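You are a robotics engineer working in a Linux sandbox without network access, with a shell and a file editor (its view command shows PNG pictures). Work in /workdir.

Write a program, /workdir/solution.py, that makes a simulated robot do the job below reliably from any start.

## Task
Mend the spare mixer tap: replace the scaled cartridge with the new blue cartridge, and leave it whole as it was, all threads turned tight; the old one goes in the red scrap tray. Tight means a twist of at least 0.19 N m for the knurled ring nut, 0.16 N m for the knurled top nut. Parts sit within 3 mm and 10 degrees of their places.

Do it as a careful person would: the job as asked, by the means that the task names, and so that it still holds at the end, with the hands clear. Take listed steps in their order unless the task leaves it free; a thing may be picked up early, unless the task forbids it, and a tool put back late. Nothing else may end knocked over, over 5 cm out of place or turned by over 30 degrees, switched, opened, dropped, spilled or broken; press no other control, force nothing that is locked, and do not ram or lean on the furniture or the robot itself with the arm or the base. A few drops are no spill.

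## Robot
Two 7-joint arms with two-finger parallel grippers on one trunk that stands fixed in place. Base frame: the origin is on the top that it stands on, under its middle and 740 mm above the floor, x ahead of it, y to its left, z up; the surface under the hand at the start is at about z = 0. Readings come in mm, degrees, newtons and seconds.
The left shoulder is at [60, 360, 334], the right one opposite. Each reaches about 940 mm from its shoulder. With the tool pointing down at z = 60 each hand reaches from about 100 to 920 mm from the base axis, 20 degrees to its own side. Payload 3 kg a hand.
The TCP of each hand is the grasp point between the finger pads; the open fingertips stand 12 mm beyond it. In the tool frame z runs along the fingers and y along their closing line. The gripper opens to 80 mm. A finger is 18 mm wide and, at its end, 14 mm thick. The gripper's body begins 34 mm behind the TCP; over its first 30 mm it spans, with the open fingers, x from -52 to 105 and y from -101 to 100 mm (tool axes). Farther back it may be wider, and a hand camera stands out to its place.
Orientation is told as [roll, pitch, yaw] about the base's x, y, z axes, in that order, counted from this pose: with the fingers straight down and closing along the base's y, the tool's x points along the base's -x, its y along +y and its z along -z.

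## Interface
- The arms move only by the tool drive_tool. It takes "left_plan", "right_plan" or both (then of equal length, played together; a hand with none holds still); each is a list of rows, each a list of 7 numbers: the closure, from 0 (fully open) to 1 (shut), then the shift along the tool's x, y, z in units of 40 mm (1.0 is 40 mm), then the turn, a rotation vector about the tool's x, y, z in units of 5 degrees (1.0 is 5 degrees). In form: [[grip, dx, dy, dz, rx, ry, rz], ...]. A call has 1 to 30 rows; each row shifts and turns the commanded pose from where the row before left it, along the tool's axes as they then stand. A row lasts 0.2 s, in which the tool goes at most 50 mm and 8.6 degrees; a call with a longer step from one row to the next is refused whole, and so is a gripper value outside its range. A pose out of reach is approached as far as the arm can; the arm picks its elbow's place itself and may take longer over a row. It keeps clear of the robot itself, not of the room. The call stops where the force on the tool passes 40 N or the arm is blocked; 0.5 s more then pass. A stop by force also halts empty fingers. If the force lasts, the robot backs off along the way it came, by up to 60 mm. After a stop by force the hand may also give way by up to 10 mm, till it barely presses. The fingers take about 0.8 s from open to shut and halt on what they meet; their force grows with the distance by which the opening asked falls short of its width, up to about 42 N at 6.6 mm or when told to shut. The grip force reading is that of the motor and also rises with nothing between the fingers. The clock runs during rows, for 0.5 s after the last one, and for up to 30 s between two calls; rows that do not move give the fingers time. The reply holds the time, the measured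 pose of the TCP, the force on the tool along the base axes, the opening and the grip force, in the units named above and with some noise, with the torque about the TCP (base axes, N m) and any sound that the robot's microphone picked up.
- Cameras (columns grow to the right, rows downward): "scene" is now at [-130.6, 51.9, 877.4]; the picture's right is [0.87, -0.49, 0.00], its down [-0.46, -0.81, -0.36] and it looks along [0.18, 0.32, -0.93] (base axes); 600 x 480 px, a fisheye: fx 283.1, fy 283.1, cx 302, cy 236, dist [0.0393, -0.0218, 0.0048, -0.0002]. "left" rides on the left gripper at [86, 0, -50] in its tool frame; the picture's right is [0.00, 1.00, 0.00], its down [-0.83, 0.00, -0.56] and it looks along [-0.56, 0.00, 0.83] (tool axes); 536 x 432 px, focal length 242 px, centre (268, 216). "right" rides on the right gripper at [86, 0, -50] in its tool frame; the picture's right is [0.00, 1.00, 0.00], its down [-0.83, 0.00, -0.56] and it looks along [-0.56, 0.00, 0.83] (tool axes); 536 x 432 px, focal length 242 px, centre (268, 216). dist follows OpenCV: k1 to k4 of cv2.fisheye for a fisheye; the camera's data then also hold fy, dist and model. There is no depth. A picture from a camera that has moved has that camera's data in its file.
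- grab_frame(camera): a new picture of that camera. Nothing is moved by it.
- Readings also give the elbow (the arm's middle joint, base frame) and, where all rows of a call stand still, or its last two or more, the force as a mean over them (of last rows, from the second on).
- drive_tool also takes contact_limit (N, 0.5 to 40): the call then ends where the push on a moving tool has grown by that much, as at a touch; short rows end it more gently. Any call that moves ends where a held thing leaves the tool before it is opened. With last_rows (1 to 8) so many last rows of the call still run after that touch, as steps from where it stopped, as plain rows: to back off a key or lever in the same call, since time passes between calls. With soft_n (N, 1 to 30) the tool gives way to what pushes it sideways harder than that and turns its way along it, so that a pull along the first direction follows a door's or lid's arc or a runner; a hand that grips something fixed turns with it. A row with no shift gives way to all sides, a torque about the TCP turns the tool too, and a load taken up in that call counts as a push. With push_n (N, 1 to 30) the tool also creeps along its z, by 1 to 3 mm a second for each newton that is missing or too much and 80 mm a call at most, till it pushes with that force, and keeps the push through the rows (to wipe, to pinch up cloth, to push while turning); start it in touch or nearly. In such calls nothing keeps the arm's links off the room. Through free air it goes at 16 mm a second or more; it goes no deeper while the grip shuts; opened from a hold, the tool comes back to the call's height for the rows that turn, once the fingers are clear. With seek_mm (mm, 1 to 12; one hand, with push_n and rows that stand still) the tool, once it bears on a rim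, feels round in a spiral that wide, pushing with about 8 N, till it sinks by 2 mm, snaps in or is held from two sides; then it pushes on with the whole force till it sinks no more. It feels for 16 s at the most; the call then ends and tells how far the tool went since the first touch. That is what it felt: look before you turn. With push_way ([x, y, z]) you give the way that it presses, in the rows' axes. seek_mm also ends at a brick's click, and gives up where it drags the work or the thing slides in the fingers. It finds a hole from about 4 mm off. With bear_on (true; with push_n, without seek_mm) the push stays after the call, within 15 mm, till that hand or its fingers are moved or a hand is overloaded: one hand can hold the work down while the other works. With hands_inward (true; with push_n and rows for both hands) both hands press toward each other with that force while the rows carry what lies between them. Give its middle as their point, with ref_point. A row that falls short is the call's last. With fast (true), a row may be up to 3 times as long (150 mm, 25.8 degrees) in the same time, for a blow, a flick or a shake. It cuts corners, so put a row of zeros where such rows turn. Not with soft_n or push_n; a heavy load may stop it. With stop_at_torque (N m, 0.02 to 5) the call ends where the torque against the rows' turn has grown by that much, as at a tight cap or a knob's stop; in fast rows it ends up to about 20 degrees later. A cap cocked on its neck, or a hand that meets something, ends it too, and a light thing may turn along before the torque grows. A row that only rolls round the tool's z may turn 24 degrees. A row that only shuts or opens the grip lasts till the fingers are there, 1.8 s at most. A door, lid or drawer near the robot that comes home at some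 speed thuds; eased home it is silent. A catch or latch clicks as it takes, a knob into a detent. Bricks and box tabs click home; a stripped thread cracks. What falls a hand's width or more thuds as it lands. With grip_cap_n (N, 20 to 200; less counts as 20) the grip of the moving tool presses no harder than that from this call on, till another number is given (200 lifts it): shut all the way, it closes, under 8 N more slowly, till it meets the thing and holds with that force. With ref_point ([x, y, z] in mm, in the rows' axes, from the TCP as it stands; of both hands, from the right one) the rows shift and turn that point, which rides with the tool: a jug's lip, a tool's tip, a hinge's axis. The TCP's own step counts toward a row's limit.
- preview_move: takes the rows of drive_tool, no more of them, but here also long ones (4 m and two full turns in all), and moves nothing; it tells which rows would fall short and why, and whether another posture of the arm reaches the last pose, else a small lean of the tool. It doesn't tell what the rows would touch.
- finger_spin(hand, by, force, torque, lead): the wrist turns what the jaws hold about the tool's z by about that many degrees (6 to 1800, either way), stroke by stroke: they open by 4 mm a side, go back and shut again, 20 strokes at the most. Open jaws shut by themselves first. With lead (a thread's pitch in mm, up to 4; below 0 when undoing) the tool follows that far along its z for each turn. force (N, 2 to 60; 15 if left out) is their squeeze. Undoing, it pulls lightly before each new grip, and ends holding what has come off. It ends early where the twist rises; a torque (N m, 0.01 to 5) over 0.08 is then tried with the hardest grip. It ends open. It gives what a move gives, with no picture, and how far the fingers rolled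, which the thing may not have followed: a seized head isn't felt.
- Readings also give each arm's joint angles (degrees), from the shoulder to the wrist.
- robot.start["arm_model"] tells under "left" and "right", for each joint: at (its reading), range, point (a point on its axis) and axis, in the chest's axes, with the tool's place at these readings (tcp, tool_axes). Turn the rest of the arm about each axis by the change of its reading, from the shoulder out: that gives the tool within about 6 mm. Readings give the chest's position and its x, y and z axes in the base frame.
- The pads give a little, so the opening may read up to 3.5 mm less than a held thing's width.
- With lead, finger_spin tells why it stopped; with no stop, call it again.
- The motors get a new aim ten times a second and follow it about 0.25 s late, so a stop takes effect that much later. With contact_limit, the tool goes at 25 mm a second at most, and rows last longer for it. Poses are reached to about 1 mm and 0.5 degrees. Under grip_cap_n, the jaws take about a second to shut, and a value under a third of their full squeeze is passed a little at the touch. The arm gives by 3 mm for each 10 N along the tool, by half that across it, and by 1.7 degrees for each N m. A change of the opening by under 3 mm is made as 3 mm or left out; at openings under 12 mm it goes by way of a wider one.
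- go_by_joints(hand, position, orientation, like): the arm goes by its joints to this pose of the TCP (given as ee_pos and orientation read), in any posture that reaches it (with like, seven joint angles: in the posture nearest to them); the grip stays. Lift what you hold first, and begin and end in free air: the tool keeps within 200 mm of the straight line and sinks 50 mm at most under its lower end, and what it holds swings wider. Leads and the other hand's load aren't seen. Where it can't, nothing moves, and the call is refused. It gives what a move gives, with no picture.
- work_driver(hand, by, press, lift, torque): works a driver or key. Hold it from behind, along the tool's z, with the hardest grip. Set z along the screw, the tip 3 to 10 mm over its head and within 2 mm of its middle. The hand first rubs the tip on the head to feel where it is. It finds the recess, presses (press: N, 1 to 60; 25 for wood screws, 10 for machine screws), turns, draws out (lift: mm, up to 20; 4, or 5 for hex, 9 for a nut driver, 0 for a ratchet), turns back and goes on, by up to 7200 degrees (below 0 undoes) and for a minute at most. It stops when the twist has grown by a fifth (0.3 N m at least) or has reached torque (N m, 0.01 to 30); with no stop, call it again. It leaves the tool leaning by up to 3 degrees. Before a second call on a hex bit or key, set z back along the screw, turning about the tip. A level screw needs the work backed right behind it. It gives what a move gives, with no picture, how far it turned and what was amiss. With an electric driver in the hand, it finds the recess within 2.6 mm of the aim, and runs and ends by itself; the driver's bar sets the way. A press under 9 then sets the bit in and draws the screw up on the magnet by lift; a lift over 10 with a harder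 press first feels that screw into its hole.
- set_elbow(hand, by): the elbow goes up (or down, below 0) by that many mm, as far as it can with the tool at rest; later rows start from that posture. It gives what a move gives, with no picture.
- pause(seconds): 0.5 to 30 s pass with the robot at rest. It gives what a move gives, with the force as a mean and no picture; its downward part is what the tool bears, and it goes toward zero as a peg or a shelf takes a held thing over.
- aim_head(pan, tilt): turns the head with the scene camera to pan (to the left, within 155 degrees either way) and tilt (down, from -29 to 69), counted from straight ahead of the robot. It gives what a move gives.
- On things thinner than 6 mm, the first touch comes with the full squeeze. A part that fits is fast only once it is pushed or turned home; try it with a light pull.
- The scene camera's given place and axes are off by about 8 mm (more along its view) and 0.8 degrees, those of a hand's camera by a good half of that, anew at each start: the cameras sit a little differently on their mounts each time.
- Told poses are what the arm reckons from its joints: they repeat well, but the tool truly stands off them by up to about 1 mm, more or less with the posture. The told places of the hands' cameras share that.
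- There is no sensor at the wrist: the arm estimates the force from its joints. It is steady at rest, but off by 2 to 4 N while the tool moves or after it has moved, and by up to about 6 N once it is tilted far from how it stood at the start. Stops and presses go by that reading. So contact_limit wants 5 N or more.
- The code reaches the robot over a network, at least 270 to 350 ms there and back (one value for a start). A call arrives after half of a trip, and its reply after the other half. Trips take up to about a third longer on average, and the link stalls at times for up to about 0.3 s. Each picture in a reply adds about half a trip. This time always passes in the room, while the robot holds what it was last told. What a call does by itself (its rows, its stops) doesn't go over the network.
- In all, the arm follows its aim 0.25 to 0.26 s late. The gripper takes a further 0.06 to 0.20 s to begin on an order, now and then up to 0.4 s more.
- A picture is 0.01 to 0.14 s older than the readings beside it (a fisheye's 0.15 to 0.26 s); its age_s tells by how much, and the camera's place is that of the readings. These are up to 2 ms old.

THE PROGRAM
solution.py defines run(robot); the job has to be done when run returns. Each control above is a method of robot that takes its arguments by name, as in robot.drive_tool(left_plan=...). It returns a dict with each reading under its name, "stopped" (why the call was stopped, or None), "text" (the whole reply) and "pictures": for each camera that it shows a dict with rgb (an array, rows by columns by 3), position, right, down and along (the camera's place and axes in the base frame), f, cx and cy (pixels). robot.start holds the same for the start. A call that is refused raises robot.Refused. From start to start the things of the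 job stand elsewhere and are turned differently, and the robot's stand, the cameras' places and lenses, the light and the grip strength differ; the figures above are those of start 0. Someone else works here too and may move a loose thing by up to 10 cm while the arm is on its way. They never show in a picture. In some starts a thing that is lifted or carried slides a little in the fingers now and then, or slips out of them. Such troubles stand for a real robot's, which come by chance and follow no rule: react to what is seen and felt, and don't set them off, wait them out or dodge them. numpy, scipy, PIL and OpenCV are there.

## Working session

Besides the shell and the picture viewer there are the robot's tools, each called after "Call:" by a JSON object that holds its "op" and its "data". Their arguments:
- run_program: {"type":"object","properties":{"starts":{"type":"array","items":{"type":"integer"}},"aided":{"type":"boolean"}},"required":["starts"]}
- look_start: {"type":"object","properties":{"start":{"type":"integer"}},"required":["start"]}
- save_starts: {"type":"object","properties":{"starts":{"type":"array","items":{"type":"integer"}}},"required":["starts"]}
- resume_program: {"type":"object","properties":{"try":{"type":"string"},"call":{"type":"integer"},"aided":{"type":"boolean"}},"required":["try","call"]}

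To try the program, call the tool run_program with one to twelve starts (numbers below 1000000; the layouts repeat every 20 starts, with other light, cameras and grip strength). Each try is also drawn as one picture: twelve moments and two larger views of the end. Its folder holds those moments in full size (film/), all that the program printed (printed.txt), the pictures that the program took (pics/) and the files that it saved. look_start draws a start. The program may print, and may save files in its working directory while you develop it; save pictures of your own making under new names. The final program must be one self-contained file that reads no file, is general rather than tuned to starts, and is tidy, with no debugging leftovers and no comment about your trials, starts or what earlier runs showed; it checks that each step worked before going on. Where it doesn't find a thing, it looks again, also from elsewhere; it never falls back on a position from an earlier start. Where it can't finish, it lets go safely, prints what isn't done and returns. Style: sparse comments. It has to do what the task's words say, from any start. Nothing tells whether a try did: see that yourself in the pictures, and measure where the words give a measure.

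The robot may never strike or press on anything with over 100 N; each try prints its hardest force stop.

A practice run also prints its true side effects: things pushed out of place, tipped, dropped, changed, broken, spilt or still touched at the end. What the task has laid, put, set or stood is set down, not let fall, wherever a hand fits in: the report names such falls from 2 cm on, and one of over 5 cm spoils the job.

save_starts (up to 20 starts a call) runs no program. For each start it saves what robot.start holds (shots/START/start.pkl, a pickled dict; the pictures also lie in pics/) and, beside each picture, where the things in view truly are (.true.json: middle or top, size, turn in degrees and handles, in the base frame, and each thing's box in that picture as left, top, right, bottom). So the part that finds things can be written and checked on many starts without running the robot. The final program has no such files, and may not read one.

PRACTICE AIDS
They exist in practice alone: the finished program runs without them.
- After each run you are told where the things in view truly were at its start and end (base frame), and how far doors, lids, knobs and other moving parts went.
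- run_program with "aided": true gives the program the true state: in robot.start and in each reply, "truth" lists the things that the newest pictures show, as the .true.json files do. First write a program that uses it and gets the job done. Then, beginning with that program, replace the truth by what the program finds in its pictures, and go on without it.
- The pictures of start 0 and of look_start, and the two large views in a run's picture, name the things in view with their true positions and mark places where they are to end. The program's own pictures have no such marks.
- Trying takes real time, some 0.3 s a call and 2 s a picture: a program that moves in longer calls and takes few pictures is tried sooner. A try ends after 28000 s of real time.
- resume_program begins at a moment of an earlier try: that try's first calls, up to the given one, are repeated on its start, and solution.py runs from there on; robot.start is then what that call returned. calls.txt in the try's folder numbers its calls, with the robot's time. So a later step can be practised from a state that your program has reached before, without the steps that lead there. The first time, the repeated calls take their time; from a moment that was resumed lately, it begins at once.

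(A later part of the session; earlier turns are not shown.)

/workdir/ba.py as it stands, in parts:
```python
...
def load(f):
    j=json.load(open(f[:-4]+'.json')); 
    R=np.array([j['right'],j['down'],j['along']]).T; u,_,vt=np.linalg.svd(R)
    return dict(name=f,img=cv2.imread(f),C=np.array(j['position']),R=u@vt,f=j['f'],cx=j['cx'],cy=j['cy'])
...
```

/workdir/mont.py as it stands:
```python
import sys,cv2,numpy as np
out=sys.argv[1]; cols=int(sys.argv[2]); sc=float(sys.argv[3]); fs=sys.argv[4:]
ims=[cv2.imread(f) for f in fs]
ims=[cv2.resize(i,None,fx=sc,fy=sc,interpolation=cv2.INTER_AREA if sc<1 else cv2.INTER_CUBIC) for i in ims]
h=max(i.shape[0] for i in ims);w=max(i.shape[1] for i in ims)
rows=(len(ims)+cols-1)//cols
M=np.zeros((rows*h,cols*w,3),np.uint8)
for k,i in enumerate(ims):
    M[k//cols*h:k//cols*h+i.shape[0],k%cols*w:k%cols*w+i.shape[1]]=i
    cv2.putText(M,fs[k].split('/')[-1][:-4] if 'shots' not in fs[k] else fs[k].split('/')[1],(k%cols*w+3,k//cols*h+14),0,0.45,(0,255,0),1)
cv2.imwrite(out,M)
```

View /workdir/v/a.png

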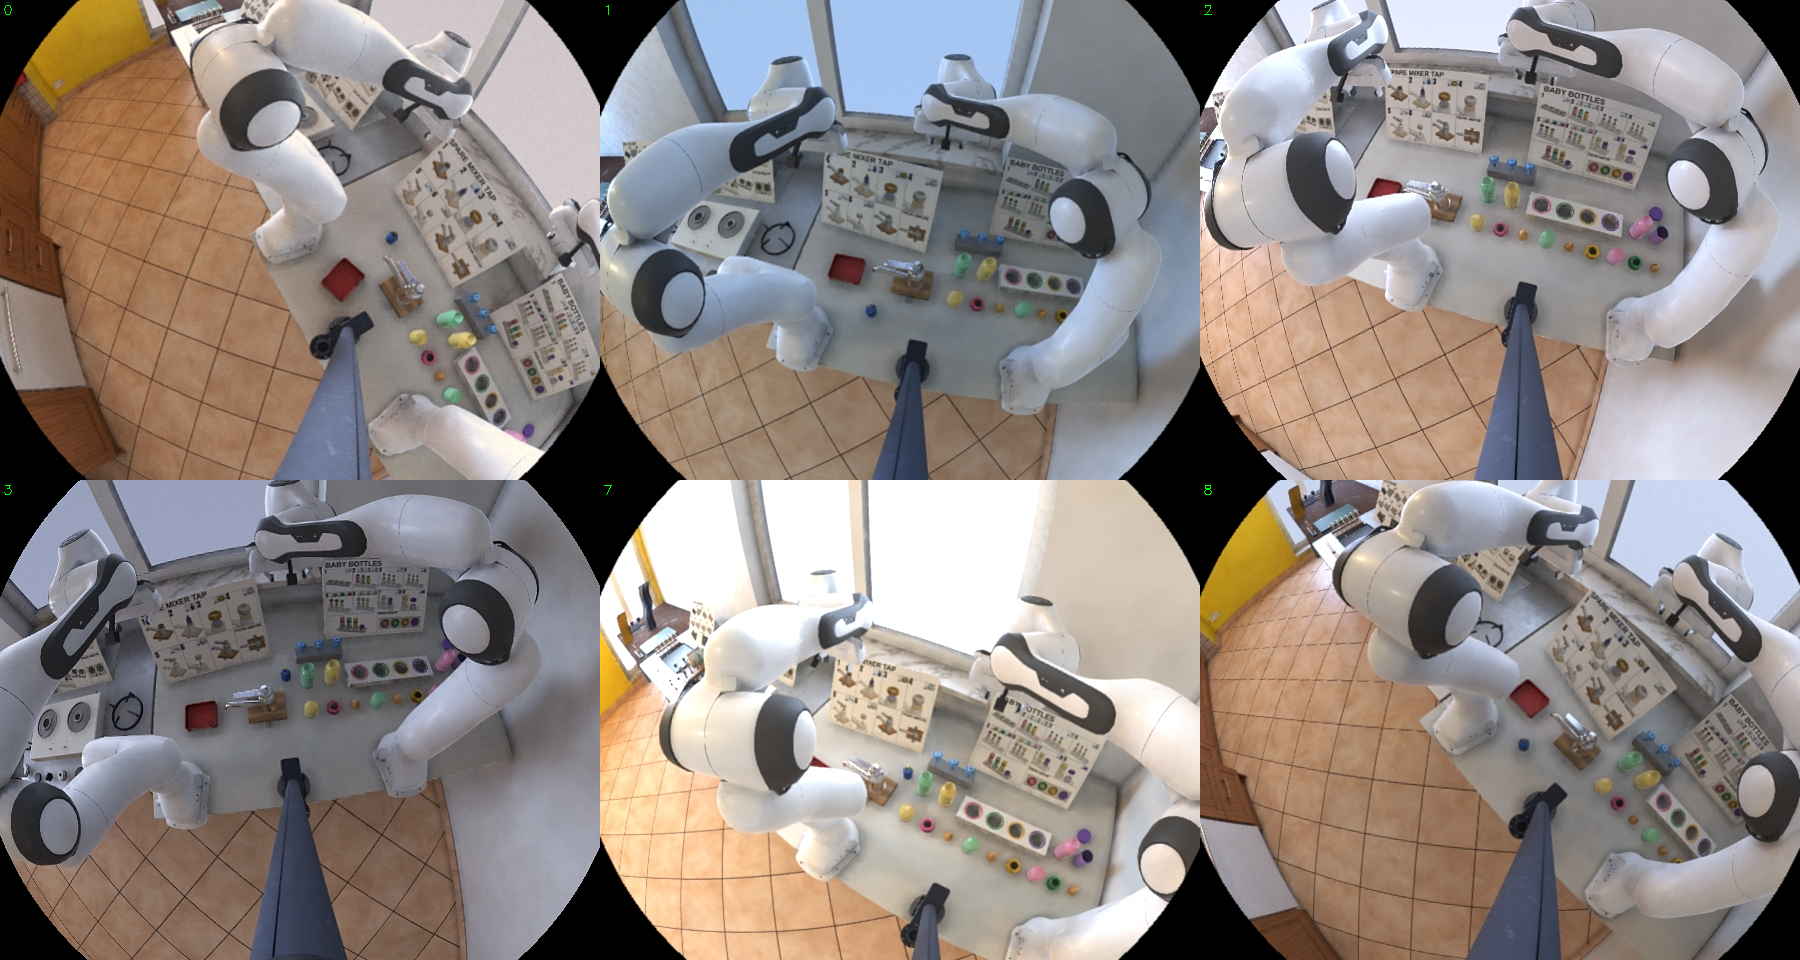

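```bash
cd /workdir && python3 mont.py v/a.png 4 0.9 runs/003_start1/pics/0{03,06,08,10,13,15,19,21,24,27,31,33}_left.png; python3 mont.py v/b.png 4 0.9 runs/009_start1/pics/*_right.png runs/005_start1/pics/03*_right.png | head -3
```

```text
(no output)
```

View /workdir/v/a.png

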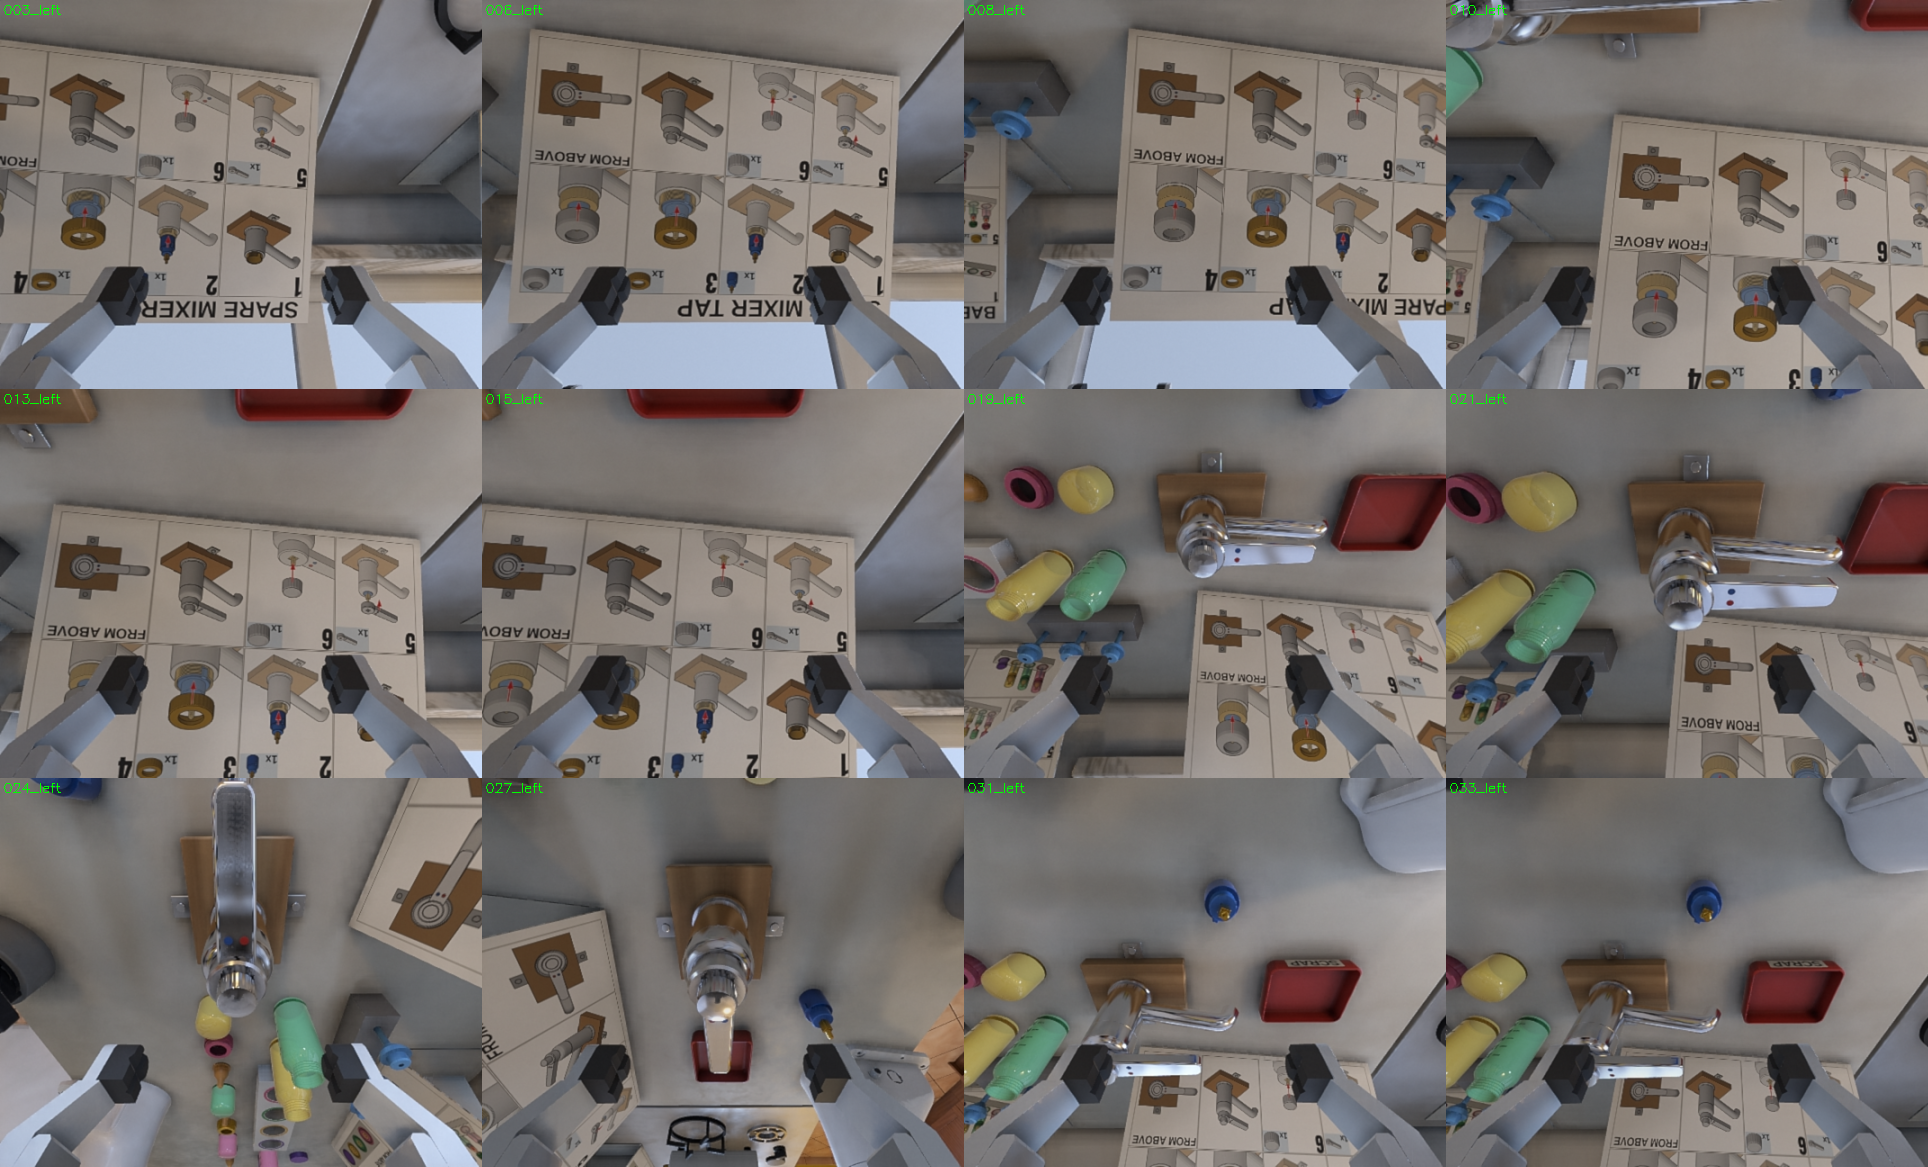

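View /workdir/v/b.png

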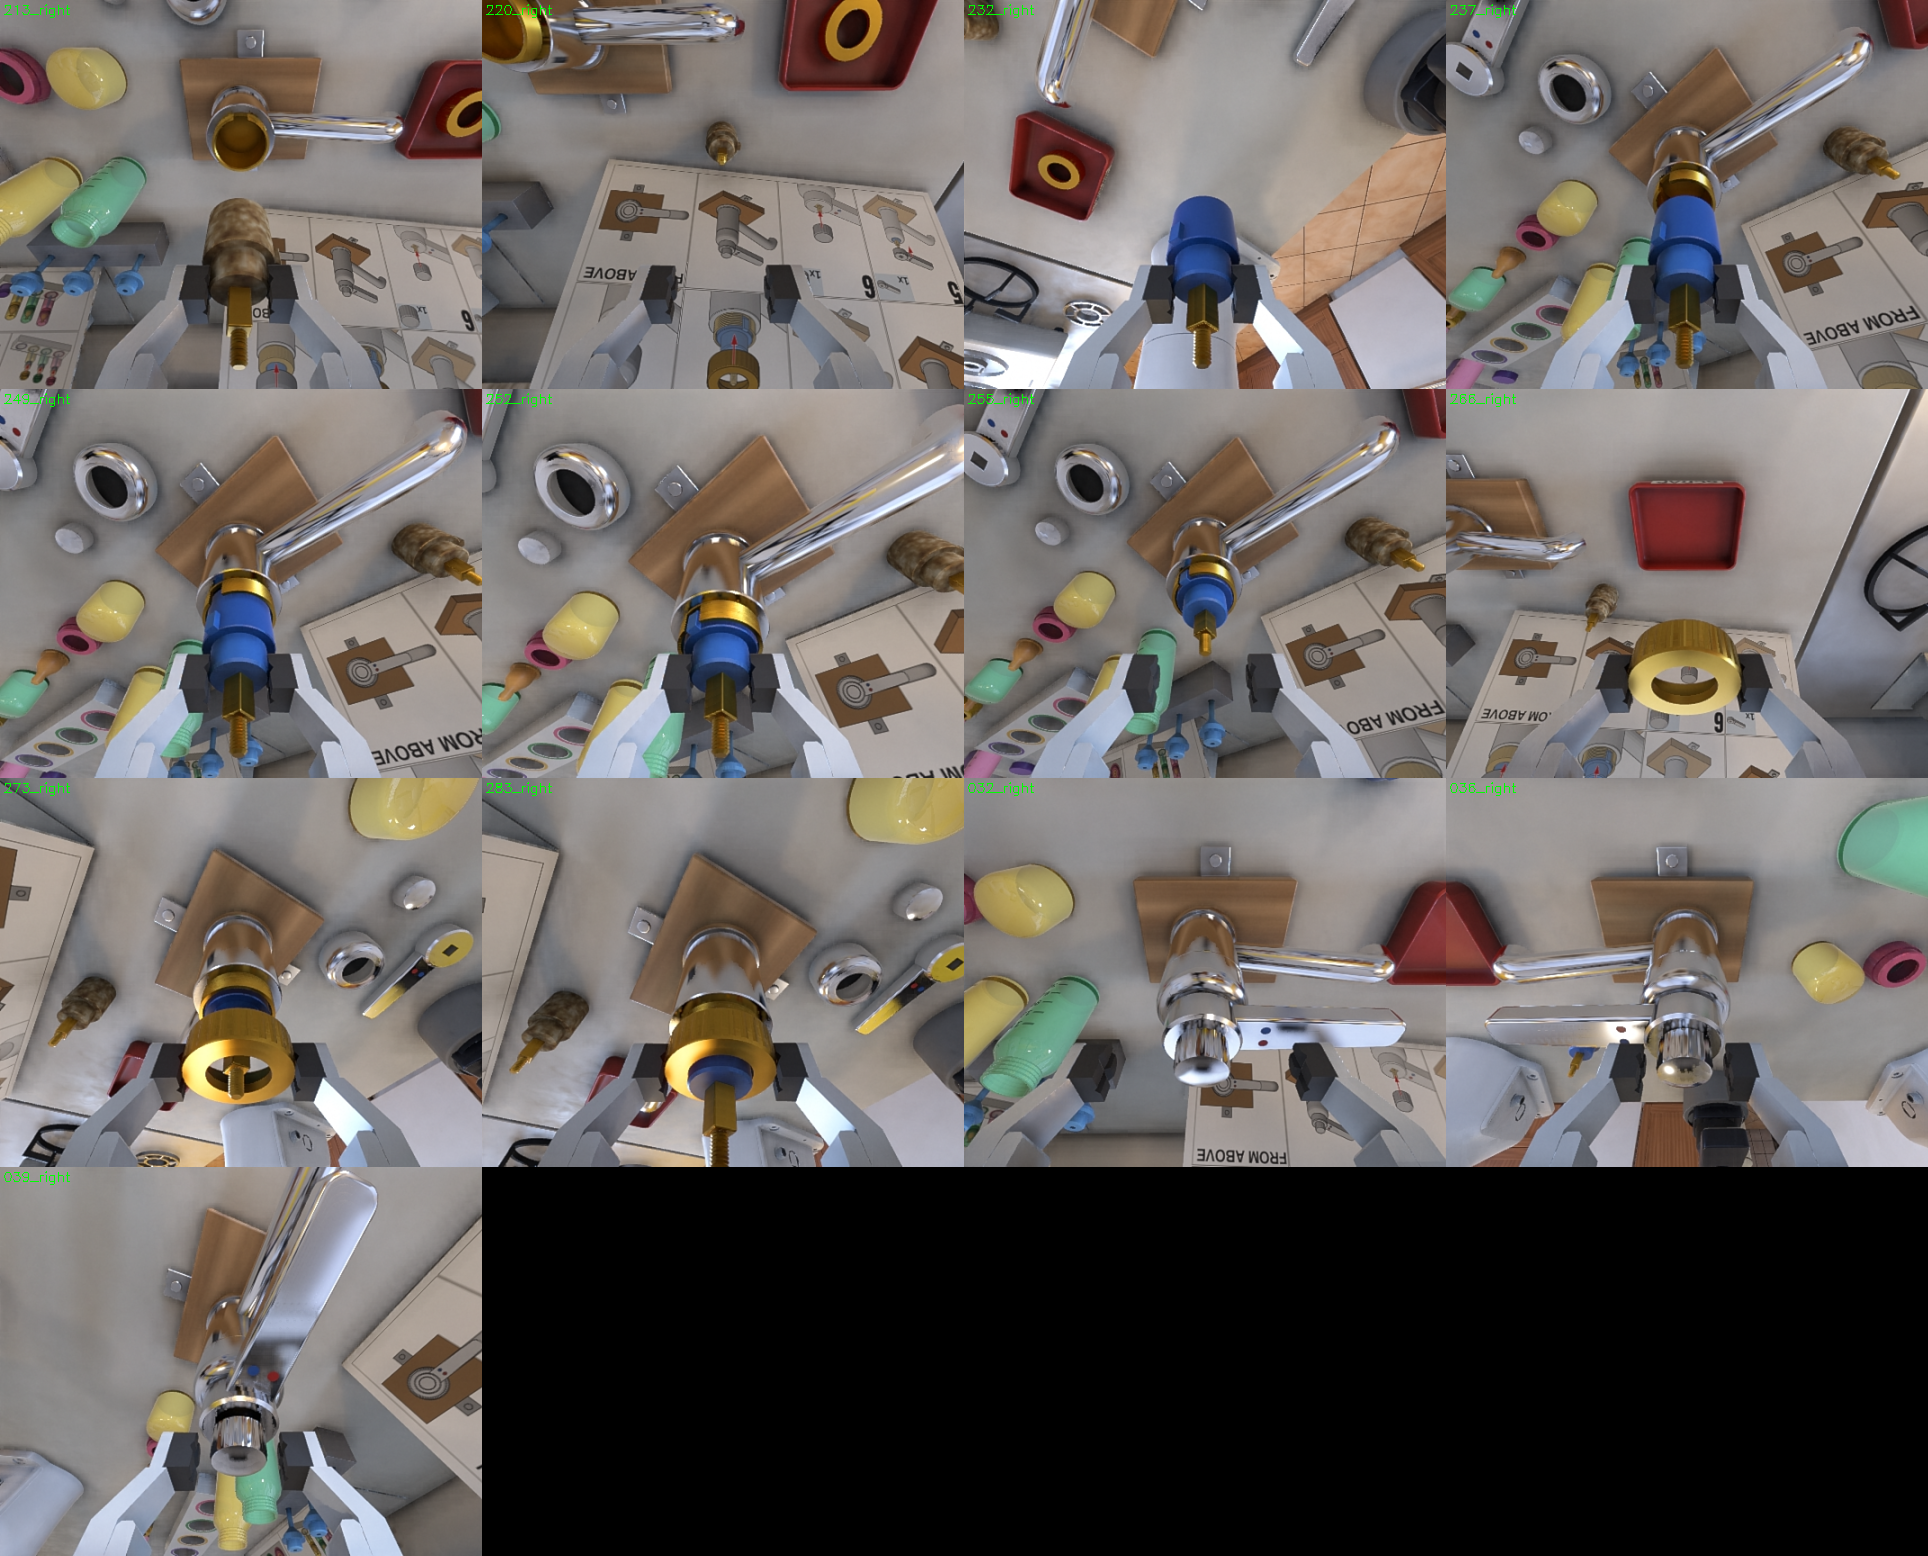

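```bash
cd /workdir && python3 - <<'E'
import pickle,numpy as np
s=pickle.load(open('shots/1/start.pkl','rb'))
print(list(s.keys()))
for k in ('left','right'):
    m=s['arm_model'][k]
    print(k, {a:(b if a!='joints' else None) for a,b in m.items()})
    for j in m['joints']: print('   ',j)
for i in range(20):
    s=pickle.load(open(f'shots/{i}/start.pkl','rb'))
    print(i,s['left_ee_pos'],s['left_orientation'],s['right_ee_pos'],s['right_orientation'],s['chest position'],s['head pan, tilt'],np.round(s['pictures']['right']['f'],1),np.round(s['right_joint angles']))
print({k:(v if k!='rgb' else v.shape) for k,v in s['pictures']['scene'].items()})
E
```

```text
['stopped', 'text', 'clock', 'left_ee_pos', 'left_orientation', 'left_wrist_force', 'left_torque', 'left_opening', 'left_grasp_force', 'left_joint angles', 'left_elbow', 'right_ee_pos', 'right_orientation', 'right_wrist_force', 'right_torque', 'right_opening', 'right_grasp_force', 'right_joint angles', 'right_elbow', 'chest position', 'chest axes', 'head pan, tilt', 'pictures', 'arm_model']
left {'at': [2.2, -36.89, -1.56, 143.94, -0.95, 72.88, 1.35], 'range': [[-164.0, 164.0], [-99.0, 99.0], [-164.0, 164.0], [6.0, 174.0], [-164.0, 164.0], [-33.0, 179.0], [-209.0, 119.0]], 'point': [[60.0, 360.0, 0.0], [60.0, 360.0, 0.0], [-129.6, 367.3, 252.8], [-63.6, 367.0, 302.3], [327.7, 360.0, 268.5], [327.7, 360.0, 268.5], [415.8, 358.0, 161.6]], 'axis': [[0.0, 0.0, -1.0], [0.0384, 0.9993, 0.0], [0.5999, -0.023, -0.7997], [0.0166, 0.9997, -0.0164], [-0.9558, 0.0206, 0.2933], [0.0215, 0.9998, -0.0004], [-0.001, 0.0005, 1.0]], 'slides': [False, False, False, False, False, False, False], 'tcp': [415.9, 358.0, 61.6], 'tool_axes': [[-1.0, -0.0021, -0.001], [-0.0021, 1.0, -0.0005], [0.001, -0.0005, -1.0]]}Traceback (most recent call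 last):
  File "<stdin>", line 7, in <module>
KeyError: 'joints'
```

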